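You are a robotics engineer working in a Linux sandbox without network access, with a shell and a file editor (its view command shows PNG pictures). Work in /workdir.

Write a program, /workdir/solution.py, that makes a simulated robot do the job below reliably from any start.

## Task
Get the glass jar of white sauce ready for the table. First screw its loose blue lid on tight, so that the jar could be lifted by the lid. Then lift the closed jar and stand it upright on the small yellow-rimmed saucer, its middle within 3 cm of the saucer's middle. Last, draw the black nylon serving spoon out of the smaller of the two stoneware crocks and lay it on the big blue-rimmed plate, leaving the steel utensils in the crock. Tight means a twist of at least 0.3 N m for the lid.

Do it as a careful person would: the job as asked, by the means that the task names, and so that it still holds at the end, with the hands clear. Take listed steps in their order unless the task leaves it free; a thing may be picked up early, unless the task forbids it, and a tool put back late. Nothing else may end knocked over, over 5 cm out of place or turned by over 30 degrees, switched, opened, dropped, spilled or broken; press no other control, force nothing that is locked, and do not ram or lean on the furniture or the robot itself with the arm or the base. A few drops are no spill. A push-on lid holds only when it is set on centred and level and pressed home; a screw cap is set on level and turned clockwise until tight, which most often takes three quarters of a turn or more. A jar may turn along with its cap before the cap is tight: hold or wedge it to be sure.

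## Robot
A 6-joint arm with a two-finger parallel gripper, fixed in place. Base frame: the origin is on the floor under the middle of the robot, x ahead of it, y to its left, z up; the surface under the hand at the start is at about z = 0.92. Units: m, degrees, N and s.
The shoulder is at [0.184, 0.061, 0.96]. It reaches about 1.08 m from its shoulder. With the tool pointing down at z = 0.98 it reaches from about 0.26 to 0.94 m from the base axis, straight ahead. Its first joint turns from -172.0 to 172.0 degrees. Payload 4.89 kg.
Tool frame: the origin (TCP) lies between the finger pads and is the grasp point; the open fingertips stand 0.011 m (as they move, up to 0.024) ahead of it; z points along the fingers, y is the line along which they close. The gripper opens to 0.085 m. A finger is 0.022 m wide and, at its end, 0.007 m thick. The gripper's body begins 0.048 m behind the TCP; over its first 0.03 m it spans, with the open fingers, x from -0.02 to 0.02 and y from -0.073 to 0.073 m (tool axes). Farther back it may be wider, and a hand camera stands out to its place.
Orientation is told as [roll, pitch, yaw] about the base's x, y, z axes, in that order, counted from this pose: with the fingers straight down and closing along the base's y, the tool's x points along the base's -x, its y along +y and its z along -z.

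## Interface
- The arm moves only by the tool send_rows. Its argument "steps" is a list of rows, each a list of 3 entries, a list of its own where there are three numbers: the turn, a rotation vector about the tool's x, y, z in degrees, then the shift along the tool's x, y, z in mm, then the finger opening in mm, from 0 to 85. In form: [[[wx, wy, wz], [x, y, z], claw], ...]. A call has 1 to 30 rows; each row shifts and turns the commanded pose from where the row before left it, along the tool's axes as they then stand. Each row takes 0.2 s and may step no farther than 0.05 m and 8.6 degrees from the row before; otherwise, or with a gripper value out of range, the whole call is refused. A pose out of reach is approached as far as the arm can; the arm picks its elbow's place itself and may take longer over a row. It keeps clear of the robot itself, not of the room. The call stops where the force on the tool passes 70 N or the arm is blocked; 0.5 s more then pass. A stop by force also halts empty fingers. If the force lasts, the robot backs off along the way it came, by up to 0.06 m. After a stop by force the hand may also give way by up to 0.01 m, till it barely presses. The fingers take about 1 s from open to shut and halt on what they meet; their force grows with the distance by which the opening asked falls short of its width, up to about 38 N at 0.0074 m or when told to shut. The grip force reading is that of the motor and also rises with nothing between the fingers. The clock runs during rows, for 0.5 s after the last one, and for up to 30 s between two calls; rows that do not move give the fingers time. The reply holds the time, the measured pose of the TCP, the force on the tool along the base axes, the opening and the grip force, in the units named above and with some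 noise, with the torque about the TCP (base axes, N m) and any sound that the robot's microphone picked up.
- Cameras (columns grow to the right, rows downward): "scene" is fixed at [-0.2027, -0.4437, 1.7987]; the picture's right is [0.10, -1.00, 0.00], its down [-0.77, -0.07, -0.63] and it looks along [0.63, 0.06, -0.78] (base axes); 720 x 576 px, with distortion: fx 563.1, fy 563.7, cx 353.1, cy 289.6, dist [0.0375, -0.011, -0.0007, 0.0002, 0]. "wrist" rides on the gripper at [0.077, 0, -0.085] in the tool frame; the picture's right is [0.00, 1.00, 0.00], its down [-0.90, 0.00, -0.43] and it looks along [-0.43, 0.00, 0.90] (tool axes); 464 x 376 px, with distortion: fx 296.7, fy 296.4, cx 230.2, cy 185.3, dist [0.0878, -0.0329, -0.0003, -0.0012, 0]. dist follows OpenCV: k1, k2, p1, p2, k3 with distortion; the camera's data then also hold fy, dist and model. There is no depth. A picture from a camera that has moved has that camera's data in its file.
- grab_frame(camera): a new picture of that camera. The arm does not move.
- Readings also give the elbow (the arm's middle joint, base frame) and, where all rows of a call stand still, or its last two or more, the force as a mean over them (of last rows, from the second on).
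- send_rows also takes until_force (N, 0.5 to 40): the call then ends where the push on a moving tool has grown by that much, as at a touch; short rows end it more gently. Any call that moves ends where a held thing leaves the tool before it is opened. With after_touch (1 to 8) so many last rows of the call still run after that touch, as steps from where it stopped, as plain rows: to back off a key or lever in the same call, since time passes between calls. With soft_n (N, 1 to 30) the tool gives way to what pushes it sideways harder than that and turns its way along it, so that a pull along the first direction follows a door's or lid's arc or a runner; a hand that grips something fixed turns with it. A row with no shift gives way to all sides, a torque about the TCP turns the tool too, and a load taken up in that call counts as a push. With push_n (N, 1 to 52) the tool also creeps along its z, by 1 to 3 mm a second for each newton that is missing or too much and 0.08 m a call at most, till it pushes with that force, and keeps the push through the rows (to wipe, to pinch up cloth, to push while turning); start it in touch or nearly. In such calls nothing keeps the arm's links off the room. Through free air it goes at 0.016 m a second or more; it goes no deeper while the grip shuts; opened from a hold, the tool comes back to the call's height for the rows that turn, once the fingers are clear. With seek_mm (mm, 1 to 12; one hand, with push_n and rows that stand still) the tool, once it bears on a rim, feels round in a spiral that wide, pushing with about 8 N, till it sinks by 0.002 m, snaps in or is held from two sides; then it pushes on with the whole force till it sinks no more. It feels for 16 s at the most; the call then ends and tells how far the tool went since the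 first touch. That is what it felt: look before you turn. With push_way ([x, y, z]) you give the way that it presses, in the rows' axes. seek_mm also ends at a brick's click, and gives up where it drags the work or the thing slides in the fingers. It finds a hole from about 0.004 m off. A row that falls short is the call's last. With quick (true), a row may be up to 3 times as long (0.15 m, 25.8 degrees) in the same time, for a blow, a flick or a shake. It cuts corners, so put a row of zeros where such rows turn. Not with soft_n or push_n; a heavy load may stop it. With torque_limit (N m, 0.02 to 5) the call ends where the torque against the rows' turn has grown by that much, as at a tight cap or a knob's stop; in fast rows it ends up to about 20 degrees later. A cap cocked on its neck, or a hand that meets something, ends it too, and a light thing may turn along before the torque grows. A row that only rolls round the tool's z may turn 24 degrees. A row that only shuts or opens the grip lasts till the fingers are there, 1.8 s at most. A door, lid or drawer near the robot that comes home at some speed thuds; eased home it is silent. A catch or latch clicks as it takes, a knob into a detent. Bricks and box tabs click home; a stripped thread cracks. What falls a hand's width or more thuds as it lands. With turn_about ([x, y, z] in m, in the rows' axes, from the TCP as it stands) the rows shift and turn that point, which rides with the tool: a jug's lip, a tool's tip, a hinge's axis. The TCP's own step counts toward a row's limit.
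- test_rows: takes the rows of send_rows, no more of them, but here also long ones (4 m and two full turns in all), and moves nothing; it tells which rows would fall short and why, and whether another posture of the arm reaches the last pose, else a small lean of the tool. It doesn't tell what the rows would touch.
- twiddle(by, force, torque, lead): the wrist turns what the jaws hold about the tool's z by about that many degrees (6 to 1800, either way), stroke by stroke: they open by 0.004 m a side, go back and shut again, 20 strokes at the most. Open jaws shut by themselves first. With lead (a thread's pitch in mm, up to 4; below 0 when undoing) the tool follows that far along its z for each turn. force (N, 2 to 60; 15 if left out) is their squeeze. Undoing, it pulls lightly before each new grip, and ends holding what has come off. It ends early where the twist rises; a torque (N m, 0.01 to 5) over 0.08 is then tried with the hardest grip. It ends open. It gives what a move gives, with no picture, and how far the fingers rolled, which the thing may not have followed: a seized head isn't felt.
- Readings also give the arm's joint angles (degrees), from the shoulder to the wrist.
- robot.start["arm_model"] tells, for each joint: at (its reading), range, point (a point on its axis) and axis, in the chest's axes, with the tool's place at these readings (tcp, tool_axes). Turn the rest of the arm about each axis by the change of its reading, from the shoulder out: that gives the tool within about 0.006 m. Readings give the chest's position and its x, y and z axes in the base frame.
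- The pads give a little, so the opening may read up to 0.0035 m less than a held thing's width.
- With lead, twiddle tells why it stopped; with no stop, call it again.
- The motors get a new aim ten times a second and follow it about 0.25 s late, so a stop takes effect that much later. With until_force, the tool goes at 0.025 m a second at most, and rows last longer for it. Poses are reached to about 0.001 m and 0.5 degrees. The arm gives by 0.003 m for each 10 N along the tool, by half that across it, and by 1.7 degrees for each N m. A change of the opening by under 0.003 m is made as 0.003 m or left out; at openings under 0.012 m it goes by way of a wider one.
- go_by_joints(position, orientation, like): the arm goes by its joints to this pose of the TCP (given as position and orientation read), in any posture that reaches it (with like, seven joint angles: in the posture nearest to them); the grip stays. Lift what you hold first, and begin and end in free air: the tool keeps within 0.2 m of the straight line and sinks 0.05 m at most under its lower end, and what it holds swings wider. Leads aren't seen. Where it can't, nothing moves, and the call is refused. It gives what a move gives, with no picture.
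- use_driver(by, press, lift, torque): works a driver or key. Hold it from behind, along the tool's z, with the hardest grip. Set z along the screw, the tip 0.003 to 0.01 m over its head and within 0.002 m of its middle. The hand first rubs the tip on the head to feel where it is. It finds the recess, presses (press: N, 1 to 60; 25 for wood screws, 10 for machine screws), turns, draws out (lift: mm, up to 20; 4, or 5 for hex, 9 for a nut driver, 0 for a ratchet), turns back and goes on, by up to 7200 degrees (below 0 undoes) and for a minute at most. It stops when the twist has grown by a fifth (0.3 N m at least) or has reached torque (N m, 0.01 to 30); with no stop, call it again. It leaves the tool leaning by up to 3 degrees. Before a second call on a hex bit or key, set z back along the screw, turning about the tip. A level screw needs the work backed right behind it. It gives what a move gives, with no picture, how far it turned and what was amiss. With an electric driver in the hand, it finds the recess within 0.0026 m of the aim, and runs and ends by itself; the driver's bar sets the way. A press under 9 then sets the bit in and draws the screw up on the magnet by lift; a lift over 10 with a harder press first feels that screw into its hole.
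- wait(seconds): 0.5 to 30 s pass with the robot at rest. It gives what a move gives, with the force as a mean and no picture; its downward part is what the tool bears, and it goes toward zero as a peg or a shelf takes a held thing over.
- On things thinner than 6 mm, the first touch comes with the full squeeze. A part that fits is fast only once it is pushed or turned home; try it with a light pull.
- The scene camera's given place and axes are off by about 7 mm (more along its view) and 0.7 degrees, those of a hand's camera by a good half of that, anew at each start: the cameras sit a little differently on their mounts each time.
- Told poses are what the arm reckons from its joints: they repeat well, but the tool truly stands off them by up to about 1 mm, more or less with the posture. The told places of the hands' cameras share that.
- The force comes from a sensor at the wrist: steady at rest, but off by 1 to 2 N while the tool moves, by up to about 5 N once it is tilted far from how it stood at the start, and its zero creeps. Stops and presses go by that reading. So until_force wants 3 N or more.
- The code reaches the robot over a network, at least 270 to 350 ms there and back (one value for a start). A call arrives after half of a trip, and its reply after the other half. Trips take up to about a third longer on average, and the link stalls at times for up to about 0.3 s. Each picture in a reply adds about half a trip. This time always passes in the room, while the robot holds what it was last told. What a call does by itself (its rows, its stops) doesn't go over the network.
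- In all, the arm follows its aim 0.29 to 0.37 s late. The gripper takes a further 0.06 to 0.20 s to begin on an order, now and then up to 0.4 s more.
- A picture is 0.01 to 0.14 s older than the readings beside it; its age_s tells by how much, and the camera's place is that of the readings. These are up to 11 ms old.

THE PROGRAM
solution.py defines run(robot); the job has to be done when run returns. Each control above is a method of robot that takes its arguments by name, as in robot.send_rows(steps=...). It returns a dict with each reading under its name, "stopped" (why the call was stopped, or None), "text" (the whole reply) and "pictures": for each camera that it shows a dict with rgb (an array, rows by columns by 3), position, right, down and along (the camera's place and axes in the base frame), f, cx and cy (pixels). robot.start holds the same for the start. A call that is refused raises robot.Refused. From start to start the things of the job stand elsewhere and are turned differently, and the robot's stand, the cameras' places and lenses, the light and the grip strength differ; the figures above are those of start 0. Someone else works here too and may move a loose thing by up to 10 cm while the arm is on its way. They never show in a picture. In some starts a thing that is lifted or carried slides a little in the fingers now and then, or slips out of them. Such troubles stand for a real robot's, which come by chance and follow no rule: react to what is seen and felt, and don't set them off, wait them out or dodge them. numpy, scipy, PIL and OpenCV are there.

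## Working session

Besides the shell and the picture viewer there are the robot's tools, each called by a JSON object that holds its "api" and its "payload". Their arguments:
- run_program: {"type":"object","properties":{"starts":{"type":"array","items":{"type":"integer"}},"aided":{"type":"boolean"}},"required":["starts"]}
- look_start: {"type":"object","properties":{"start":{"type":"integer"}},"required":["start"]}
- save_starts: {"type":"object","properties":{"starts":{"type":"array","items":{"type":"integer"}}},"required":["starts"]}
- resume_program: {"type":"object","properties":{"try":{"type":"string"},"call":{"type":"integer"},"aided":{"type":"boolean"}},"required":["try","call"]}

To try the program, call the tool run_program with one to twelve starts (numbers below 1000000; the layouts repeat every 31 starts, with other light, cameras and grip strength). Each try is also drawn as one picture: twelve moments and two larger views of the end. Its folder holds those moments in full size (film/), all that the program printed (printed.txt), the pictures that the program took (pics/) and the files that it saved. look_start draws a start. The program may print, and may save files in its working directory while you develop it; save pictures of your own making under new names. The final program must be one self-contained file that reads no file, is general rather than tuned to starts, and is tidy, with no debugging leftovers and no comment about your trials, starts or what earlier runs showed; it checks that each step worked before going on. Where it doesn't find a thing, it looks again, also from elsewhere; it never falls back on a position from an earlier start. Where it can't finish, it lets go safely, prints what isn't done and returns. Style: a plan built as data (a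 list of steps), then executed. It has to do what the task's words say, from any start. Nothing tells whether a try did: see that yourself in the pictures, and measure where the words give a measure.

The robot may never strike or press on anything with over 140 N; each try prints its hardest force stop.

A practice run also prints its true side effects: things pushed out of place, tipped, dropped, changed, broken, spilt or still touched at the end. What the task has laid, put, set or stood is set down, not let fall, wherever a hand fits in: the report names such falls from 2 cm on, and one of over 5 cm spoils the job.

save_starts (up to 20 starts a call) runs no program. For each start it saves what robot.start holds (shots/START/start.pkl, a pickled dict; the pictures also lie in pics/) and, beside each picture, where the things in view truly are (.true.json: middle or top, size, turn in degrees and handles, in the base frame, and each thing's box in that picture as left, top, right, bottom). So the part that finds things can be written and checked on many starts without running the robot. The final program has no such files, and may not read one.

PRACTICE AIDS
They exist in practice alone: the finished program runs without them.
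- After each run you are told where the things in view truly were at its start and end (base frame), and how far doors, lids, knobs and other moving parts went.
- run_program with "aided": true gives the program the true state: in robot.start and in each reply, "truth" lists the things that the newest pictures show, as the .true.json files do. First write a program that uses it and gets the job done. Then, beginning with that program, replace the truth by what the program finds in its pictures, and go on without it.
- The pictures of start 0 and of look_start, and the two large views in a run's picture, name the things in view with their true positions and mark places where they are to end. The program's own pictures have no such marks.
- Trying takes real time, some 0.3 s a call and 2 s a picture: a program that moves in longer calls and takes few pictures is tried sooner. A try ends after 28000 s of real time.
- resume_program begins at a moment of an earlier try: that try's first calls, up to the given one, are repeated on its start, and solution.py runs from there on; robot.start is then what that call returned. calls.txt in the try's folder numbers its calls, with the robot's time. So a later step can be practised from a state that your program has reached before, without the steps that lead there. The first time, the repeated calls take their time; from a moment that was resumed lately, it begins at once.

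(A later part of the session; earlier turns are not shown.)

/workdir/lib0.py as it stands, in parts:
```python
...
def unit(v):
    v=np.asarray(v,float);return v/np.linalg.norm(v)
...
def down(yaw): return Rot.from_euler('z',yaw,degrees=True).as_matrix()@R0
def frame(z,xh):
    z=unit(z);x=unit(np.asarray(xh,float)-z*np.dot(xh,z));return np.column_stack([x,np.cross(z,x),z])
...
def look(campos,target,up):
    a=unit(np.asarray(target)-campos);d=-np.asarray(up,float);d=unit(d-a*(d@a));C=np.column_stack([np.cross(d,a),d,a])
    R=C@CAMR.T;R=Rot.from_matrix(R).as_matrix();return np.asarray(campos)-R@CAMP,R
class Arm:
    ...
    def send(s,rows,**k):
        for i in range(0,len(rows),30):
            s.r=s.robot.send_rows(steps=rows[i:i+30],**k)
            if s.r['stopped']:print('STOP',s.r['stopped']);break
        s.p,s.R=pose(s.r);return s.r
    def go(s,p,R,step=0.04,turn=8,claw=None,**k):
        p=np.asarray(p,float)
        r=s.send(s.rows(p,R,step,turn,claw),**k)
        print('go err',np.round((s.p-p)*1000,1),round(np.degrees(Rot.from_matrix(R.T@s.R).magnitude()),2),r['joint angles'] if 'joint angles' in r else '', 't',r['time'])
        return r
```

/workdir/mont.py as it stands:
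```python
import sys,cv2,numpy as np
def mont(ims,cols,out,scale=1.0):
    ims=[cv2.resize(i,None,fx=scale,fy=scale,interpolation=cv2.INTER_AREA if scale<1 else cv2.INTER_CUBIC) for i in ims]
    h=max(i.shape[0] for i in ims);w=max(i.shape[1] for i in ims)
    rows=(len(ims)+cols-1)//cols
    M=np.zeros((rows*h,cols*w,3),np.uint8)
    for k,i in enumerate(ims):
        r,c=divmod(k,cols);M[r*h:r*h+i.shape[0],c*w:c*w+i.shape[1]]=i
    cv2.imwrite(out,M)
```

View /workdir/v/a.png

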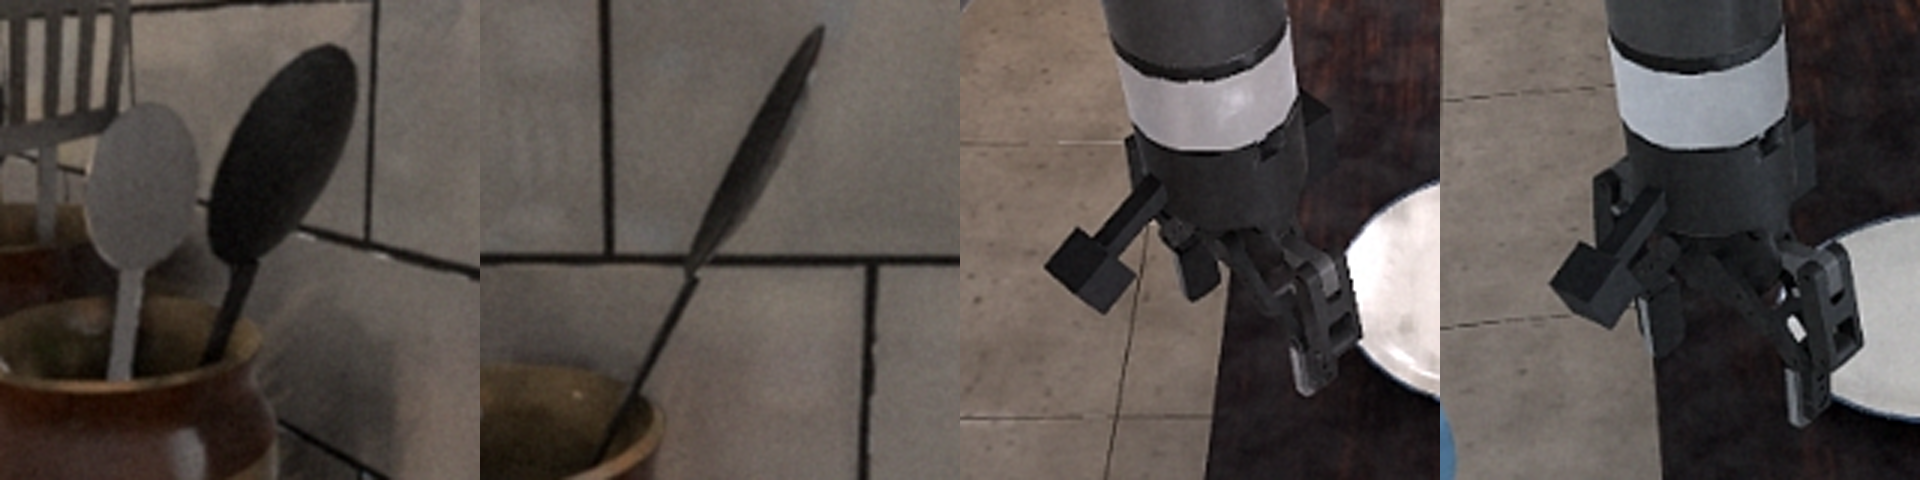

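```bash
cd /workdir; sed -i "s/print('go err'.*/s.log('go')/" lib0.py; cat >> lib0.py <<'E'
    def log(s,tag=''):
        r=s.r;print(tag,'t',r['time'],'p',r['position'],'o',r['orientation'],'F',r['force'],'T',r['ft_torque'],'w',r['gripper_width'],r['grasp_force'],'j7',r['joint angles'][6],r['stopped'] or '',*[l for l in r['text'].split('\n') if l.split(':')[0] not in ('time','position','orientation','force','ft_torque','gripper_width','grasp_force','joint angles','elbow','chest position','chest axes',"joints allow a turn about the tool's z of")])
    def grip(s,c):
        s.claw=c;s.send([[[0,0,0],[0,0,0],c]]);s.log('grip')
    def roll(s,deg,n,**k):
        s.send([[[0,0,deg/n],[0,0,0],s.claw]]*n,**k);s.log('roll')
    def yaw_for(s,p,j7):
        d=np.array(p[:2])-[0.06,0];return np.degrees(np.arctan2(d[1],d[0])-np.arcsin(0.133/np.linalg.norm(d)))-j7
    def truth(s):
        T={}
        for t in s.robot.grab_frame(camera='scene')['truth']: T.setdefault(t['name'],t)
        print({k:(v['centre'],v['yaw'],v['tilt']) for k,v in T.items() if k in('lid','jar of pasta sauce','serving spoon')});return T
E
cat lib0.py > solution.py; cat >> solution.py <<'E'
def run(robot):
    a=Arm(robot)
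    T={}
    for t in robot.start['truth']: T.setdefault(t['name'],t)
    L=np.array(T['lid']['centre']);J=np.array(T['jar of pasta sauce']['centre'])
    R=down(a.yaw_for(L,0))
    a.go([L[0],L[1],1.2],R);robot.grab_frame(camera='wrist')
    a.go([L[0],L[1],1.0],R);robot.grab_frame(camera='wrist')
    a.go([L[0],L[1],0.955],R,claw=70);robot.grab_frame(camera='wrist')
    a.go([L[0],L[1],0.925],R,until_force=5,step=0.003)
    a.go(a.p+[0,0,0.004],R);a.grip(0);robot.grab_frame(camera='wrist')
    a.go([L[0],L[1],1.15],R);robot.grab_frame(camera='wrist')
    a.go(np.r_[J[:2],1.15]-0.045*R[:,0],R);robot.grab_frame(camera='wrist')
    R=down(a.yaw_for(J,-150))
    a.go(np.r_[J[:2],1.15]-0.045*R[:,0],R);robot.grab_frame(camera='wrist')
    a.go(np.r_[J[:2],1.11],R);robot.grab_frame(camera='wrist')
    a.go(np.r_[J[:2],1.07],R,until_force=4,step=0.002);a.truth()
    for i in range(10):
        a.roll(30,3,push_n=10,torque_limit=0.5);
        if i%2:a.truth()
    a.truth()
E
```

```text
(no output)
```

{"api": "run_program", "payload": {"starts": [17], "aided": true}}

```text
start 17: the program ran to its end; ended at 50 s after 36 calls; force stops 0; side effects: pasta sauce jar/cap is still touched; picture: runs/003_start17/film.png
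truly, at the start (base frame, m): jar of pasta sauce middle [0.269, -0.463, 0.999], turned -136.0 degrees; saucer middle [0.243, -0.724, 0.929], turned -150.0 degrees; serving spoon middle [0.614, -0.626, 1.077], turned -130.0 degrees; dinner plate middle [0.585, -0.151, 0.932], turned 135.0 degrees; slotted turner middle [0.6, -0.576, 1.073], turned 117.0 degrees; serving spoon middle [0.647, -0.585, 1.064], turned -1.0 degrees; slotted turner middle [0.743, -0.512, 1.092], turned -149.0 degrees; lid middle [0.267, -0.299, 0.927], turned 135.0 degrees; poppy mug middle [0.649, -0.626, 1.473], turned -135.0 degrees; spatula middle [0.784, -0.449, 1.07], turned 29.0 degrees; poppy mug middle [0.753, -0.52, 1.473], turned -133.0 degrees; small stoneware crock middle [0.624, -0.595, 1.016], turned 135.0 degrees; big stoneware crock middle [0.769, -0.479, 1.023], turned 135.0 degrees
truly, at the end (base frame, m): jar of pasta sauce middle [0.267, -0.464, 0.999], turned 173.0 degrees; saucer middle [0.243, -0.724, 0.929], turned -150.0 degrees; serving spoon middle [0.614, -0.626, 1.077], turned -130.0 degrees; dinner plate middle [0.585, -0.151, 0.932], turned 135.0 degrees; lid middle [0.267, -0.464, 1.075], turned -20.0 degrees; slotted turner middle [0.6, -0.576, 1.073], turned 117.0 degrees; small stoneware crock middle [0.624, -0.595, 1.016], turned 135.0 degrees; serving spoon middle [0.647, -0.585, 1.064], turned -1.0 degrees
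truly, parts that move: sink-side top drawer slides from 0 (shut) to 420 (open) mm: 0 at the start, 0 to 0 on the way, 0 at the end
n row 12: the force on the tool changed by as much as was asked; the commanded pose now lies on the row's line, as far along as the tool got
{'jar of pasta sauce': ([0.27, -0.462, 0.999], -135.0, 0), 'serving spoon': ([0.614, -0.626, 1.077], -130.0, 62), 'lid': ([0.27, -0.462, 1.078], -79.0, 0)}
roll t 32.6 p [0.2691, -0.4637, 1.0907] o [0.3, 0.2, 38.9] F [0.4, -2.6, 10.3] T [0.21, 0.05, 0.05] w 0.0603 35.5 j7 -119.8 
roll t 34.2 p [0.269, -0.4638, 1.0904] o [0.3, 0.3, 9.1] F [-2.0, -1.5, 11.3] T [0.36, 0.01, 0.05] w 0.0603 36.0 j7 -90.0 
{'jar of pasta sauce': ([0.269, -0.464, 0.999], -141.0, 0), 'serving spoon': ([0.614, -0.626, 1.077], -130.0, 62), 'lid': ([0.269, -0.464, 1.077], -139.0, 0)}
roll t 36.3 p [0.2687, -0.4636, 1.0902] o [0.5, 0.2, -20.8] F [-0.9, -1.4, 8.9] T [0.31, -0.06, 0.07] w 0.0603 36.0 j7 -60.3 
roll t 37.9 p [0.2693, -0.4628, 1.0899] o [0.3, 0.0, -51.0] F [-1.4, -0.7, 9.2] T [0.36, -0.19, 0.06] w 0.0603 36.1 j7 -30.1 
{'jar of pasta sauce': ([0.269, -0.463, 0.999], -143.0, 0), 'serving spoon': ([0.614, -0.626, 1.077], -130.0, 62), 'lid': ([0.269, -0.463, 1.076], 160.0, 0)}
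roll t 40.0 p [0.2696, -0.4634, 1.0896] o [0.4, 0.1, -80.8] F [-0.6, 0.4, 8.7] T [0.17, -0.35, 0.04] w 0.0603 36.0 j7 -0.4 
roll t 41.5 p [0.2692, -0.4633, 1.0892] o [0.8, 0.0, -110.9] F [-0.2, -0.6, 8.6] T [-0.06, -0.24, 0.07] w 0.0603 36.1 j7 29.6 
{'jar of pasta sauce': ([0.269, -0.463, 0.999], -144.0, 0), 'serving spoon': ([0.614, -0.626, 1.077], -130.0, 62), 'lid': ([0.269, -0.464, 1.076], 100.0, 1)}
roll t 43.6 p [0.2696, -0.4634, 1.0887] o [1.0, -0.1, -140.9] F [-0.4, -0.5, 8.4] T [-0.43, -0.3, 0.05] w 0.0603 36.1 j7 59.8 
roll t 45.2 p [0.2695, -0.4636, 1.0884] o [1.0, -0.1, -170.8] F [0.5, -0.4, 8.4] T [-0.47, 0.09, 0.06] w 0.0603 35.7 j7 90.0 
{'jar of pasta sauce': ([0.269, -0.463, 0.999], -146.0, 1), 'serving spoon': ([0.614, -0.626, 1.077], -130.0, 62), 'lid': ([0.269, -0.464, 1.075], 40.0, 1)}
roll t 47.3 p [0.2698, -0.4643, 1.0883] o [1.0, 0.0, 159.2] F [1.8, -3.3, 10.0] T [-0.38, 0.15, 0.14] w 0.0603 36.6 j7 120.1 
roll t 48.9 p [0.2679, -0.4636, 1.0875] o [1.0, -0.2, 129.2] F [-2.8, -3.9, 8.4] T [-0.04, 0.42, 0.12] w 0.0603 36.0 j7 150.1 
{'jar of pasta sauce': ([0.267, -0.464, 0.999], 173.0, 0), 'serving spoon': ([0.614, -0.626, 1.077], -130.0, 62), 'lid': ([0.267, -0.464, 1.075], -20.0, 0)}
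{'jar of pasta sauce': ([0.267, -0.464, 0.999], 173.0, 0), 'serving spoon': ([0.614, -0.626, 1.077], -130.0, 62), 'lid': ([0.267, -0.464, 1.075], -20.0, 0)}
```

```bash
cd /workdir; head -16 runs/003_start17/printed.txt | cut -c1-330; cat runs/003_start17/calls.txt | tr '\n' ';'; python3 -c "
from mont import *
import glob
f=sorted(glob.glob('runs/003_start17/pics/*wrist.png'))
mont([cv2.imread(x) for x in f[1:]],4,'v/a.png',1.05)"
```

```text
go t 2.8 p [0.2672, -0.2993, 1.1997] o [0.1, 0.1, -76.7] F [-0.4, 0.2, 0.1] T [0.0, -0.01, -0.02] w 0.0851 0.0 j7 -0.3 
go t 5.5 p [0.2664, -0.2993, 1.0007] o [-0.1, 0.0, -77.0] F [0.0, -0.2, 0.4] T [0.05, 0.05, 0.01] w 0.0851 0.0 j7 0.1 
go t 7.5 p [0.2672, -0.2988, 0.9551] o [-0.2, -0.1, -76.6] F [-0.1, -0.3, 0.0] T [0.05, 0.03, 0.0] w 0.0703 0.0 j7 -0.2 
STOP stopped in row 10: the force on the tool changed by as much as was asked; the commanded pose now lies on the row's line, as far along as the tool got
go t 10.8 p [0.2671, -0.2991, 0.9361] o [-0.1, -0.1, -76.6] F [-0.3, -0.7, 1.1] T [0.05, -0.03, -0.03] w 0.0703 1.2 j7 -0.2 stopped in row 10: the force on the tool changed by as much as was asked; the commanded pose now lies on the row's line, as far along as the tool got stopped in row 10: the force on the tool changed by as m
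go t 12.0 p [0.2673, -0.2987, 0.94] o [0.5, 0.2, -76.6] F [-0.6, -0.2, -0.1] T [0.02, -0.02, -0.01] w 0.0703 0.2 j7 -0.6 
grip t 14.2 p [0.2674, -0.2988, 0.9403] o [0.5, 0.2, -76.9] F [-0.7, -0.5, -0.3] T [0.07, -0.04, -0.02] w 0.0603 35.8 j7 -0.3  mean force: [-0.64, -0.37, -0.33]
go t 16.9 p [0.267, -0.2983, 1.1499] o [0.0, 0.1, -76.9] F [-0.2, -0.5, -0.3] T [0.09, 0.01, -0.02] w 0.0603 36.0 j7 0.0 
go t 19.6 p [0.2805, -0.5072, 1.151] o [-0.1, -0.2, -76.9] F [-0.3, -0.2, -0.6] T [0.02, 0.02, -0.01] w 0.0603 36.6 j7 -3.6 
go t 24.9 p [0.2839, -0.4209, 1.1501] o [0.2, 0.2, 69.7] F [-0.3, -0.6, 0.2] T [0.1, 0.0, 0.0] w 0.0603 36.1 j7 -147.9 
go t 26.8 p [0.2694, -0.4626, 1.1096] o [-0.3, -0.1, 69.0] F [-0.1, -0.3, -0.1] T [0.05, 0.04, 0.01] w 0.0603 35.4 j7 -150.1 
STOP stopped in row 12: the force on the tool changed by as much as was asked; the commanded pose now lies on the row's line, as far along as the tool got
go t 30.5 p [0.27, -0.4626, 1.0907] o [0.3, 0.0, 69.0] F [1.3, -0.8, 0.0] T [0.21, 0.11, 0.0] w 0.0603 35.5 j7 -149.7 stopped in row 12: the force on the tool changed by as much as was asked; the commanded pose now lies on the row's line, as far along as the tool got stopped in row 12: the force on the tool changed by as much as
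{'jar of pasta sauce': ([0.27, -0.462, 0.999], -135.0, 0), 'serving spoon': ([0.614, -0.626, 1.077], -130.0, 62), 'lid': ([0.27, -0.462, 1.078], -79.0, 0)}
roll t 32.6 p [0.2691, -0.4637, 1.0907] o [0.3, 0.2, 38.9] F [0.4, -2.6, 10.3] T [0.21, 0.05, 0.05] w 0.0603 35.5 j7 -119.8 
roll t 34.2 p [0.269, -0.4638, 1.0904] o [0.3, 0.3, 9.1] F [-2.0, -1.5, 11.3] T [0.36, 0.01, 0.05] w 0.0603 36.0 j7 -90.0 
1 2.8 s send_rows;2 3.2 s grab_frame;3 5.5 s send_rows;4 5.9 s grab_frame;5 7.5 s send_rows;6 7.8 s grab_frame;7 10.8 s send_rows;8 12.0 s send_rows;9 14.2 s send_rows;10 14.5 s grab_frame;11 16.9 s send_rows;12 17.2 s grab_frame;13 19.6 s send_rows;14 19.9 s grab_frame;15 24.9 s send_rows;16 25.2 s grab_frame;17 26.8 s send_rows;18 27.1 s grab_frame;19 30.5 s send_rows;20 30.8 s grab_frame;21 32.6 s send_rows;22 34.2 s send_rows;23 34.5 s grab_frame;24 36.3 s send_rows;25 37.9 s send_rows;26 38.2 s grab_frame;27 40.0 s send_rows;28 41.5 s send_rows;29 41.9 s grab_frame;30 43.6 s send_rows;31 45.2 s send_rows;32 45.6 s grab_frame;33 47.3 s send_rows;34 48.9 s send_rows;35 49.2 s grab_frame;36 49.8 s grab_frame;
```

View /workdir/v/a.png

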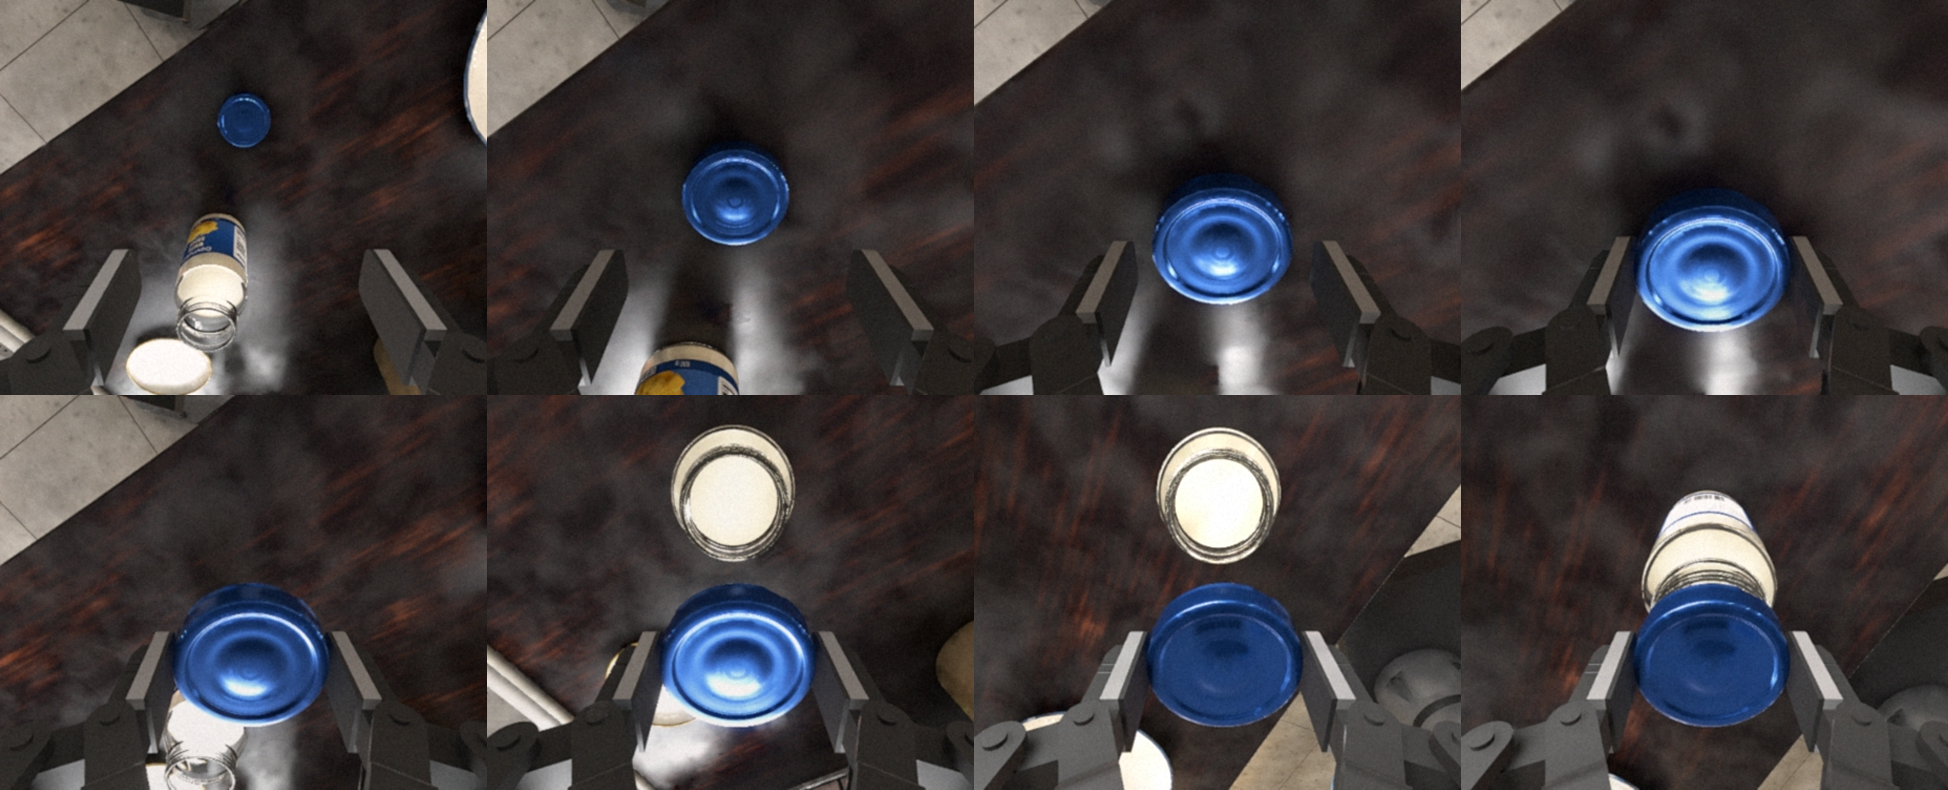

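```bash
cd /workdir; python3 - <<'E'
s=open('lib0.py').read()
s=s.replace("if s.r['stopped']:print('STOP',s.r['stopped']);break","if s.r['stopped']:break").replace("r['stopped'] or '',*[l for","*[l[:150] for")
open('lib0.py','w').write(s)
E
cat lib0.py > solution.py; cat >> solution.py <<'E'
def run(robot):
    a=Arm(robot);a.claw=0
    a.roll(220,20,push_n=10,torque_limit=0.5);a.truth()
    a.roll(0,8,push_n=30)
    a.roll(0,8,push_n=48);a.truth()
    for i in range(10):
        a.roll(10,4,push_n=48);a.truth()
    robot.grab_frame(camera='wrist')
E
```

```text
(no output)
```

{"api": "resume_program", "payload": {"try": "003_start17", "call": 19, "aided": true}}

```text
start 17: the program ran to its end; ended at 65 s after 26 calls; force stops 0; side effects: pasta sauce jar is still touched; picture: runs/004_start17/film.png
truly, at the start (base frame, m): jar of pasta sauce middle [0.269, -0.463, 0.999], turned -136.0 degrees; saucer middle [0.243, -0.724, 0.929], turned -150.0 degrees; serving spoon middle [0.614, -0.626, 1.077], turned -130.0 degrees; dinner plate middle [0.585, -0.151, 0.932], turned 135.0 degrees; slotted turner middle [0.6, -0.576, 1.073], turned 117.0 degrees; serving spoon middle [0.647, -0.585, 1.064], turned -1.0 degrees; slotted turner middle [0.743, -0.512, 1.092], turned -149.0 degrees; lid middle [0.267, -0.299, 0.927], turned 135.0 degrees; poppy mug middle [0.649, -0.626, 1.473], turned -135.0 degrees; spatula middle [0.784, -0.449, 1.07], turned 29.0 degrees; poppy mug middle [0.753, -0.52, 1.473], turned -133.0 degrees; small stoneware crock middle [0.624, -0.595, 1.016], turned 135.0 degrees; big stoneware crock middle [0.769, -0.479, 1.023], turned 135.0 degrees
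truly, at the end (base frame, m): jar of pasta sauce middle [0.264, -0.471, 0.999], turned 125.0 degrees; saucer middle [0.243, -0.724, 0.929], turned -150.0 degrees; serving spoon middle [0.614, -0.626, 1.077], turned -130.0 degrees; dinner plate middle [0.585, -0.151, 0.932], turned 135.0 degrees; lid middle [0.264, -0.471, 1.075], turned -36.0 degrees; slotted turner middle [0.6, -0.576, 1.073], turned 117.0 degrees; small stoneware crock middle [0.624, -0.595, 1.016], turned 135.0 degrees; serving spoon middle [0.647, -0.585, 1.064], turned -1.0 degrees
truly, parts that move: sink-side top drawer slides from 0 (shut) to 420 (open) mm: 0 at the start, 0 to 0 on the way, 0 at the end
701, -0.4637, 1.0667] o [0.5, 0.0, -170.1] F [2.1, 1.7, 42.1] T [0.46, -0.07, 0.52] w 0.0633 36.5 j7 89.3
{'jar of pasta sauce': ([0.271, -0.464, 0.999], -155.0, 0), 'serving spoon': ([0.614, -0.626, 1.077], -130.0, 62), 'lid': ([0.271, -0.464, 1.075], 45.0, 0)}
roll t 48.1 p [0.2692, -0.4646, 1.0627] o [0.6, 0.1, 179.9] F [-0.5, 0.2, 41.3] T [-0.18, 0.08, 0.51] w 0.0655 36.9 j7 99.2
{'jar of pasta sauce': ([0.27, -0.465, 0.999], -165.0, 0), 'serving spoon': ([0.614, -0.626, 1.077], -130.0, 62), 'lid': ([0.27, -0.465, 1.075], 35.0, 0)}
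roll t 50.4 p [0.2692, -0.4644, 1.0579] o [0.5, 0.3, 170.0] F [-0.2, 1.0, 42.0] T [-0.15, 0.24, 0.56] w 0.0684 36.8 j7 109.0
{'jar of pasta sauce': ([0.27, -0.465, 0.999], -175.0, 0), 'serving spoon': ([0.614, -0.626, 1.077], -130.0, 62), 'lid': ([0.27, -0.465, 1.075], 25.0, 0)}
roll t 52.7 p [0.2694, -0.4641, 1.0532] o [0.4, 0.2, 160.1] F [0.1, -0.2, 42.6] T [0.12, 0.2, 0.63] w 0.071 37.1 j7 119.0
{'jar of pasta sauce': ([0.27, -0.465, 0.999], 175.0, 0), 'serving spoon': ([0.614, -0.626, 1.077], -130.0, 62), 'lid': ([0.27, -0.465, 1.075], 15.0, 0)}
roll t 55.0 p [0.2695, -0.4636, 1.0498] o [0.3, 0.5, 149.2] F [1.0, 4.4, 45.4] T [-0.41, 0.64, 0.17] w 0.0733 36.6 j7 129.8
{'jar of pasta sauce': ([0.27, -0.464, 0.999], 164.0, 0), 'serving spoon': ([0.614, -0.626, 1.077], -130.0, 62), 'lid': ([0.27, -0.464, 1.075], 4.0, 0)}
roll t 57.3 p [0.2704, -0.4653, 1.0496] o [0.4, 0.8, 139.2] F [4.6, 3.8, 52.0] T [-0.02, 0.23, 0.24] w 0.0733 36.6 j7 139.9
{'jar of pasta sauce': ([0.271, -0.466, 0.999], 154.0, 0), 'serving spoon': ([0.614, -0.626, 1.077], -130.0, 62), 'lid': ([0.271, -0.466, 1.075], -6.0, 0)}
roll t 59.6 p [0.2694, -0.4685, 1.048] o [2.5, 0.7, 129.6] F [2.5, -10.0, 45.8] T [-0.53, 0.91, 0.46] w 0.0733 36.5 j7 150.2
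{'jar of pasta sauce': ([0.27, -0.47, 0.999], 145.0, 0), 'serving spoon': ([0.614, -0.626, 1.077], -130.0, 62), 'lid': ([0.27, -0.47, 1.075], -16.0, 0)}
roll t 61.9 p [0.2663, -0.4696, 1.0477] o [3.1, 1.0, 119.6] F [-5.9, -15.3, 47.8] T [-0.43, 1.31, 0.42] w 0.0733 37.2 j7 160.3
{'jar of pasta sauce': ([0.266, -0.471, 0.999], 134.0, 0), 'serving spoon': ([0.614, -0.626, 1.077], -130.0, 62), 'lid': ([0.266, -0.471, 1.075], -26.0, 0)}
roll t 64.2 p [0.2642, -0.4694, 1.047] o [3.7, 0.6, 109.9] F [-11.6, -12.7, 46.8] T [-0.1, 1.73, 0.52] w 0.0733 36.4 j7 170.2
{'jar of pasta sauce': ([0.264, -0.471, 0.999], 125.0, 0), 'serving spoon': ([0.614, -0.626, 1.077], -130.0, 62), 'lid': ([0.264, -0.471, 1.075], -36.0, 0)}
```

```bash
cd /workdir; cat $(ls -d runs/* | tail -1)/printed.txt | sed "s/'serving spoon[^)]*),//"
```

```text
roll t 35.5 p [0.2691, -0.4633, 1.0887] o [0.4, 0.0, -151.0] F [0.1, 1.1, 9.4] T [-0.15, -0.16, 0.05] w 0.0603 36.3 j7 69.9
{'jar of pasta sauce': ([0.269, -0.463, 0.999], -144.0, 0),  'lid': ([0.269, -0.464, 1.075], 61.0, 1)}
roll t 38.6 p [0.2691, -0.4627, 1.0879] o [0.3, -0.2, -151.1] F [-0.3, 4.0, 29.9] T [0.09, -0.01, 0.04] w 0.0603 36.9 j7 70.2 mean force: [-0.34, 3.5, 26.95]
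roll t 41.2 p [0.2686, -0.4628, 1.0756] o [0.1, -0.4, -151.2] F [-2.0, 5.9, 47.5] T [0.53, 0.34, 0.03] w 0.0592 34.7 j7 70.4 mean force: [-0.74, 4.54, 38.49]
{'jar of pasta sauce': ([0.269, -0.463, 0.999], -144.0, 0),  'lid': ([0.269, -0.463, 1.075], 55.0, 0)}
roll t 43.5 p [0.2682, -0.4632, 1.07] o [0.0, -0.3, -160.2] F [-3.8, 2.4, 39.4] T [0.49, 0.04, 0.45] w 0.0611 37.1 j7 79.3
{'jar of pasta sauce': ([0.269, -0.463, 0.999], -145.0, 0),  'lid': ([0.269, -0.463, 1.075], 54.0, 0)}
roll t 45.8 p [0.2701, -0.4637, 1.0667] o [0.5, 0.0, -170.1] F [2.1, 1.7, 42.1] T [0.46, -0.07, 0.52] w 0.0633 36.5 j7 89.3
{'jar of pasta sauce': ([0.271, -0.464, 0.999], -155.0, 0),  'lid': ([0.271, -0.464, 1.075], 45.0, 0)}
roll t 48.1 p [0.2692, -0.4646, 1.0627] o [0.6, 0.1, 179.9] F [-0.5, 0.2, 41.3] T [-0.18, 0.08, 0.51] w 0.0655 36.9 j7 99.2
{'jar of pasta sauce': ([0.27, -0.465, 0.999], -165.0, 0),  'lid': ([0.27, -0.465, 1.075], 35.0, 0)}
roll t 50.4 p [0.2692, -0.4644, 1.0579] o [0.5, 0.3, 170.0] F [-0.2, 1.0, 42.0] T [-0.15, 0.24, 0.56] w 0.0684 36.8 j7 109.0
{'jar of pasta sauce': ([0.27, -0.465, 0.999], -175.0, 0),  'lid': ([0.27, -0.465, 1.075], 25.0, 0)}
roll t 52.7 p [0.2694, -0.4641, 1.0532] o [0.4, 0.2, 160.1] F [0.1, -0.2, 42.6] T [0.12, 0.2, 0.63] w 0.071 37.1 j7 119.0
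{'jar of pasta sauce': ([0.27, -0.465, 0.999], 175.0, 0),  'lid': ([0.27, -0.465, 1.075], 15.0, 0)}
roll t 55.0 p [0.2695, -0.4636, 1.0498] o [0.3, 0.5, 149.2] F [1.0, 4.4, 45.4] T [-0.41, 0.64, 0.17] w 0.0733 36.6 j7 129.8
{'jar of pasta sauce': ([0.27, -0.464, 0.999], 164.0, 0),  'lid': ([0.27, -0.464, 1.075], 4.0, 0)}
roll t 57.3 p [0.2704, -0.4653, 1.0496] o [0.4, 0.8, 139.2] F [4.6, 3.8, 52.0] T [-0.02, 0.23, 0.24] w 0.0733 36.6 j7 139.9
{'jar of pasta sauce': ([0.271, -0.466, 0.999], 154.0, 0),  'lid': ([0.271, -0.466, 1.075], -6.0, 0)}
roll t 59.6 p [0.2694, -0.4685, 1.048] o [2.5, 0.7, 129.6] F [2.5, -10.0, 45.8] T [-0.53, 0.91, 0.46] w 0.0733 36.5 j7 150.2
{'jar of pasta sauce': ([0.27, -0.47, 0.999], 145.0, 0),  'lid': ([0.27, -0.47, 1.075], -16.0, 0)}
roll t 61.9 p [0.2663, -0.4696, 1.0477] o [3.1, 1.0, 119.6] F [-5.9, -15.3, 47.8] T [-0.43, 1.31, 0.42] w 0.0733 37.2 j7 160.3
{'jar of pasta sauce': ([0.266, -0.471, 0.999], 134.0, 0),  'lid': ([0.266, -0.471, 1.075], -26.0, 0)}
roll t 64.2 p [0.2642, -0.4694, 1.047] o [3.7, 0.6, 109.9] F [-11.6, -12.7, 46.8] T [-0.1, 1.73, 0.52] w 0.0733 36.4 j7 170.2
{'jar of pasta sauce': ([0.264, -0.471, 0.999], 125.0, 0),  'lid': ([0.264, -0.471, 1.075], -36.0, 0)}
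```

```bash
cd /workdir; python3 - <<'E'
s=open('lib0.py').read()
s=s.replace("print({k:(v['centre'],v['yaw'],v['tilt']) for k,v in T.items() if k in('lid','jar of pasta sauce','serving spoon')});return T","j=T.get('jar of pasta sauce');l=T.get('lid')\n        if j and l:print('    jar',j['centre'],j['yaw'],j['tilt'],'lid',l['centre'],l['tilt'],'rel',(l['yaw']-j['yaw'])%360)\n        return T")
open('lib0.py','w').write(s)
E
cat lib0.py > solution.py; cat >> solution.py <<'E'
def run(robot):
    a=Arm(robot);a.claw=0
    a.roll(220,20,push_n=10,torque_limit=0.5);a.truth()
    a.roll(0,8,push_n=28);a.truth()
    for i in range(8):
        a.roll(8,4,push_n=28);a.truth()
    a.roll(0,8,push_n=2);
    a.grip(85);a.go(a.p+[0,0,0.04],a.R);a.truth()
    J=np.array(a.truth()['lid']['centre']);R=down(a.yaw_for(J,0))
    a.go(np.r_[J[:2],1.115],R,claw=42)
    a.go(np.r_[J[:2],1.09],R,until_force=4,step=0.002);robot.grab_frame(camera='wrist')
    a.roll(0,10,push_n=50);a.truth()
    for i in range(6):
        a.roll(8,4,push_n=50);a.truth()
    robot.grab_frame(camera='wrist')
E
```

```text
(no output)
```

{"api": "resume_program", "payload": {"try": "003_start17", "call": 19, "aided": true}}

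```text
start 17: the program ran to its end; ended at 93 s after 43 calls; force stops 0; side effects: pasta sauce jar/cap is still touched; picture: runs/005_start17/film.png
truly, at the start (base frame, m): jar of pasta sauce middle [0.269, -0.463, 0.999], turned -136.0 degrees; saucer middle [0.243, -0.724, 0.929], turned -150.0 degrees; serving spoon middle [0.614, -0.626, 1.077], turned -130.0 degrees; dinner plate middle [0.585, -0.151, 0.932], turned 135.0 degrees; slotted turner middle [0.6, -0.576, 1.073], turned 117.0 degrees; serving spoon middle [0.647, -0.585, 1.064], turned -1.0 degrees; slotted turner middle [0.743, -0.512, 1.092], turned -149.0 degrees; lid middle [0.267, -0.299, 0.927], turned 135.0 degrees; poppy mug middle [0.649, -0.626, 1.473], turned -135.0 degrees; spatula middle [0.784, -0.449, 1.07], turned 29.0 degrees; poppy mug middle [0.753, -0.52, 1.473], turned -133.0 degrees; small stoneware crock middle [0.624, -0.595, 1.016], turned 135.0 degrees; big stoneware crock middle [0.769, -0.479, 1.023], turned 135.0 degrees
truly, at the end (base frame, m): jar of pasta sauce middle [0.27, -0.464, 0.999], turned -161.0 degrees; saucer middle [0.243, -0.724, 0.929], turned -150.0 degrees; serving spoon middle [0.614, -0.626, 1.077], turned -130.0 degrees; dinner plate middle [0.585, -0.151, 0.932], turned 135.0 degrees; lid middle [0.27, -0.464, 1.074], turned -15.0 degrees; slotted turner middle [0.6, -0.576, 1.073], turned 117.0 degrees; small stoneware crock middle [0.624, -0.595, 1.016], turned 135.0 degrees; serving spoon middle [0.647, -0.585, 1.064], turned -1.0 degrees
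.5
    jar [0.27, -0.464, 0.999] -158.0 0 lid [0.27, -0.464, 1.075] 0 rel 156.0
roll t 60.1 p [0.2696, -0.4633, 1.0865] o [0.2, 0.3, 144.9] F [-0.5, -0.1, 2.5] T [-0.22, -0.03, 0.01] w 0.0603 35.8 j7 134.1 mean force: [-0.1, -0.45, 5.3]
grip t 61.9 p [0.2695, -0.4633, 1.0858] o [-0.2, 0.0, 144.9] F [0.0, -1.1, 0.1] T [0.15, 0.03, -0.01] w 0.0851 0.0 j7 134.1 mean force: [-0.18, -0.66, 0.79]
go t 63.2 p [0.2695, -0.4629, 1.1256] o [-0.1, 0.0, 144.9] F [0.0, -0.4, -0.8] T [0.06, 0.04, -0.03] w 0.0851 0.1 j7 134.1
    jar [0.27, -0.463, 0.999] -159.0 0 lid [0.27, -0.463, 1.075] 0 rel 156.0
    jar [0.27, -0.463, 0.999] -159.0 0 lid [0.27, -0.463, 1.075] 0 rel 156.0
go t 68.7 p [0.2698, -0.4628, 1.1159] o [-0.1, 0.0, -80.7] F [0.3, -0.3, -0.1] T [0.05, 0.09, -0.01] w 0.0425 0.0 j7 -0.2
go t 71.2 p [0.2699, -0.463, 1.1039] o [-0.1, 0.0, -80.8] F [-0.3, -0.3, 0.2] T [0.03, -0.02, 0.0] w 0.0425 0.1 j7 0.0 stopped in row 9: the force on the tool changed by as much as was asked; the commanded pose now lies on the row's line, as far along as the tool got
roll t 75.2 p [0.2697, -0.4631, 1.1031] o [0.0, -0.3, -80.8] F [-0.6, 3.9, 47.0] T [0.14, -0.06, -0.02] w 0.04 3.0 j7 -0.1 mean force: [-0.39, 3.77, 42.18]
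    jar [0.27, -0.463, 0.999] -159.0 0 lid [0.27, -0.464, 1.074] 0 rel 156.0
roll t 78.2 p [0.2696, -0.4631, 1.101] o [-0.1, -0.6, -87.9] F [0.0, 2.3, 47.3] T [0.31, 0.05, 0.5] w 0.0481 15.6 j7 7.1
    jar [0.27, -0.464, 0.999] -159.0 0 lid [0.27, -0.464, 1.074] 0 rel 150.0
roll t 81.2 p [0.2691, -0.4634, 1.1016] o [0.2, -0.7, -96.1] F [-1.2, 1.1, 50.4] T [0.27, 0.01, 0.49] w 0.0451 16.4 j7 15.1
    jar [0.27, -0.464, 0.999] -160.0 0 lid [0.27, -0.464, 1.074] 0 rel 146.0
roll t 83.5 p [0.2685, -0.4642, 1.1007] o [-0.1, -0.5, -103.9] F [-1.7, 0.0, 47.6] T [0.27, 0.12, 0.47] w 0.0462 18.0 j7 23.0
    jar [0.27, -0.464, 0.999] -161.0 0 lid [0.27, -0.464, 1.074] 0 rel 146.0
roll t 86.7 p [0.2683, -0.464, 1.0986] o [0.3, -0.7, -112.5] F [-2.9, 1.7, 47.1] T [0.19, 0.07, -0.05] w 0.0485 22.7 j7 31.5
    jar [0.27, -0.464, 0.999] -161.0 0 lid [0.27, -0.464, 1.074] 0 rel 146.0
roll t 89.6 p [0.269, -0.4638, 1.0804] o [0.0, 0.0, -120.8] F [0.2, -2.2, 12.1] T [-0.01, 0.05, 0.01] w 0.0629 8.6 j7 39.8
    jar [0.27, -0.464, 0.999] -161.0 0 lid [0.27, -0.464, 1.074] 0 rel 146.0
roll t 91.9 p [0.2688, -0.4633, 1.0565] o [-0.1, -0.2, -128.6] F [-3.1, -2.7, 11.9] T [0.13, 0.0, 0.02] w 0.0881 0.1 j7 47.7
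    jar [0.27, -0.464, 0.999] -161.0 0 lid [0.27, -0.464, 1.074] 0 rel 146.0
```

```bash
cd /workdir; cat $(ls -d runs/* | tail -1)/printed.txt | head -24
```

```text
roll t 35.5 p [0.2691, -0.4633, 1.0887] o [0.4, 0.0, -151.0] F [0.1, 1.1, 9.4] T [-0.15, -0.16, 0.05] w 0.0603 36.3 j7 69.9
    jar [0.269, -0.463, 0.999] -144.0 0 lid [0.269, -0.464, 1.075] 1 rel 205.0
roll t 38.6 p [0.2691, -0.4627, 1.088] o [0.4, -0.2, -151.1] F [-0.3, 4.0, 29.6] T [0.05, -0.02, 0.03] w 0.0603 36.9 j7 70.2 mean force: [-0.34, 2.96, 25.7]
    jar [0.269, -0.463, 0.999] -144.0 0 lid [0.269, -0.463, 1.075] 0 rel 204.0
roll t 40.9 p [0.2691, -0.4628, 1.0879] o [0.4, 0.0, -158.7] F [-0.1, 2.4, 27.1] T [0.24, 0.08, 0.09] w 0.0603 36.5 j7 77.7
    jar [0.269, -0.463, 0.999] -144.0 0 lid [0.269, -0.463, 1.075] 0 rel 197.0
roll t 43.2 p [0.269, -0.4629, 1.0878] o [0.4, 0.0, -167.0] F [-0.1, 3.0, 30.1] T [0.21, 0.09, 0.06] w 0.0603 35.9 j7 86.0
    jar [0.269, -0.463, 0.999] -144.0 0 lid [0.269, -0.463, 1.075] 0 rel 189.0
roll t 45.5 p [0.2689, -0.4629, 1.0877] o [0.3, 0.0, -175.0] F [0.1, 3.6, 27.2] T [0.13, 0.11, 0.03] w 0.0603 35.9 j7 94.0
    jar [0.269, -0.463, 0.999] -144.0 0 lid [0.269, -0.463, 1.075] 0 rel 181.0
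roll t 47.8 p [0.2688, -0.463, 1.0876] o [0.2, 0.1, 177.2] F [0.1, 2.8, 27.1] T [0.27, 0.17, 0.1] w 0.0603 36.1 j7 101.8
    jar [0.269, -0.463, 0.999] -144.0 0 lid [0.269, -0.463, 1.075] 0 rel 173.0
roll t 50.1 p [0.2689, -0.463, 1.0875] o [0.2, 0.1, 169.5] F [-2.2, 4.0, 29.5] T [0.14, 0.17, 0.24] w 0.0603 36.0 j7 109.5
    jar [0.269, -0.463, 0.999] -145.0 0 lid [0.269, -0.463, 1.075] 0 rel 167.0
roll t 52.4 p [0.2693, -0.4633, 1.0872] o [0.2, 0.2, 161.8] F [0.7, 1.9, 26.6] T [0.13, 0.02, 0.28] w 0.0603 36.0 j7 117.1
    jar [0.269, -0.463, 0.999] -147.0 0 lid [0.269, -0.463, 1.075] 0 rel 161.0
roll t 54.7 p [0.2695, -0.4634, 1.0868] o [0.3, 0.2, 153.8] F [-0.6, 0.2, 28.8] T [0.11, 0.08, 0.41] w 0.0603 36.0 j7 125.3
    jar [0.27, -0.464, 0.999] -151.0 0 lid [0.27, -0.464, 1.075] 0 rel 157.0
roll t 57.0 p [0.2694, -0.4632, 1.0865] o [0.3, 0.4, 145.5] F [-0.3, -0.7, 26.8] T [0.11, 0.0, 0.4] w 0.0603 36.3 j7 133.5
    jar [0.27, -0.464, 0.999] -158.0 0 lid [0.27, -0.464, 1.075] 0 rel 156.0
roll t 60.1 p [0.2696, -0.4633, 1.0865] o [0.2, 0.3, 144.9] F [-0.5, -0.1, 2.5] T [-0.22, -0.03, 0.01] w 0.0603 35.8 j7 134.1 mean force: [-0.1, -0.45, 5.3]
grip t 61.9 p [0.2695, -0.4633, 1.0858] o [-0.2, 0.0, 144.9] F [0.0, -1.1, 0.1] T [0.15, 0.03, -0.01] w 0.0851 0.0 j7 134.1 mean force: [-0.18, -0.66, 0.79]
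go t 63.2 p [0.2695, -0.4629, 1.1256] o [-0.1, 0.0, 144.9] F [0.0, -0.4, -0.8] T [0.06, 0.04, -0.03] w 0.0851 0.1 j7 134.1
    jar [0.27, -0.463, 0.999] -159.0 0 lid [0.27, -0.463, 1.075] 0 rel 156.0
```

```bash
cd /workdir; cat > aided.py <<'E'
def rot(axis,deg): return Rot.from_rotvec(unit(axis)*np.radians(deg)).as_matrix()
def run(robot):
    a=Arm(robot)
    T={}
    def upd(tr):
        seen=set()
        for t in tr:
            if t['name'] in seen: continue
            seen.add(t['name'])
            if t['name'] in T and np.linalg.norm(np.subtract(T[t['name']]['centre'],t['centre']))>0.004: print('   moved',t['name'],T[t['name']]['centre'],t['centre'],t['yaw'],t['tilt'])
            T[t['name']]=t
    def see(cam='wrist'): upd(robot.grab_frame(camera=cam)['truth'])
    def P(n): return np.array(T[n]['centre'])
    upd(robot.start['truth'])
    JAR='jar of pasta sauce'
    a.go(np.r_[a.p[:2],1.3],a.R)
    for p in ([0.25,-0.55,1.3],[0.45,-0.3,1.3]):
        a.go(p,down(-45));see()
    for z in (1.15,1.0,1.0):
        L=P('lid');R=down(a.yaw_for(L,0));a.go([L[0],L[1],z],R);see()
    L=P('lid')
    a.go([L[0],L[1],0.9405],R,claw=74,step=0.02);a.grip(0);see()
    a.go([L[0],L[1],1.15],R,step=0.02);see()
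    for i in range(2):
        J=P(JAR);R=down(a.yaw_for(J,-150))
        a.go(np.r_[J[:2],1.15]-0.06*R[:,0],R);see()
    J=P(JAR)
    a.go(np.r_[J[:2],1.105],R);see()
    a.go(np.r_[J[:2],1.07],R,until_force=4,step=0.002)
    a.roll(200,20,push_n=8,torque_limit=0.2);a.roll(0,6,push_n=27)
    for i in range(6):
        a.roll(18,5,push_n=27);a.truth()
    a.roll(0,8,push_n=2);a.grip(85);a.go(a.p+[0,0,0.03],a.R);see()
    J=P(JAR);R=down(a.yaw_for(J,0))
    a.go(np.r_[J[:2],1.13],R);see();J=P(JAR);a.go(np.r_[J[:2],1.085],R);a.grip(0)
    a.go(np.r_[J[:2],1.125],R,step=0.01);a.roll(0,3);see()
    for i in range(2):
        S=P('saucer');a.go(np.r_[S[:2],1.125],R,step=0.015);see('scene')
    a.go(np.r_[S[:2],1.07],R,until_force=4,step=0.003);a.grip(85);a.go(np.r_[S[:2],1.28],R);see()
    sp=P('serving spoon');ax=unit([-0.302,-0.360,0.883]);w=unit([0.766,-0.643,0]);m=np.cross(w,ax);m*=np.sign(m[2])
    n=unit([1,-1,0]);u=unit([1,1,0]);tgt=sp+ax*0.09
    for off,h,d in [(-0.04,0.09,0.27),(-0.2,0.09,0.22)]:
        p,R=look(tgt-n*d+u*off+[0,0,h],tgt,[0,0,-1]);a.go(p,R);see()
    g=np.radians(35);z=np.cos(g)*w-np.sin(g)*ax;R=frame(z,-ax);G=sp+0.07*ax;p=G-0.010*z
    a.go(p-0.09*z,R,claw=40);see();a.go(p,R,step=0.01,until_force=5);see();a.grip(0);see()
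    at,wt,gt=R.T@ax,R.T@w,R.T@(G-p)
    rim=sp+0.036*ax+0.003*m
    for s,tilt in ((0.06,0),(0.12,6),(0.18,14),(0.235,22)):
        Q=rot(np.cross(w,ax),tilt);a.go(rim+Q@((0.034+s)*ax)-Q@R@gt,Q@R,step=0.012)
    see('scene');see()
    a.go(a.p-0.03*u-0.1*n,a.R,step=0.02)
    D=P('dinner plate');d=-n
    def lay(d,rho):
        av=unit(d+[0,0,0.05]);wv=rot(av,rho)@unit(np.array([0,0,-1.])+av*av[2])
        return np.column_stack([av,wv,np.cross(av,wv)])@np.column_stack([at,wt,np.cross(at,wt)]).T
    R=lay(d,25)
    a.go(np.r_[(a.p-0.12*n)[:2],1.3],R,step=0.02,turn=5);see('scene')
    for zz in (1.2,1.03):
        D=P('dinner plate');a.go(np.r_[(D+0.035*d)[:2],zz]-R@gt,R,step=0.02);see()
    a.go(np.r_[(D+0.035*d)[:2],0.94]-R@gt,R,step=0.003,until_force=3);see();see('scene')
    for c in (14,22,32):
        a.grip(c);see()
    a.go(a.p-0.06*R[:,2],R,step=0.005);see();see('scene')
    a.go(a.p+[0,0,0.15],R);see()
E
cat lib0.py aided.py > solution.py
```

```text
(no output)
```

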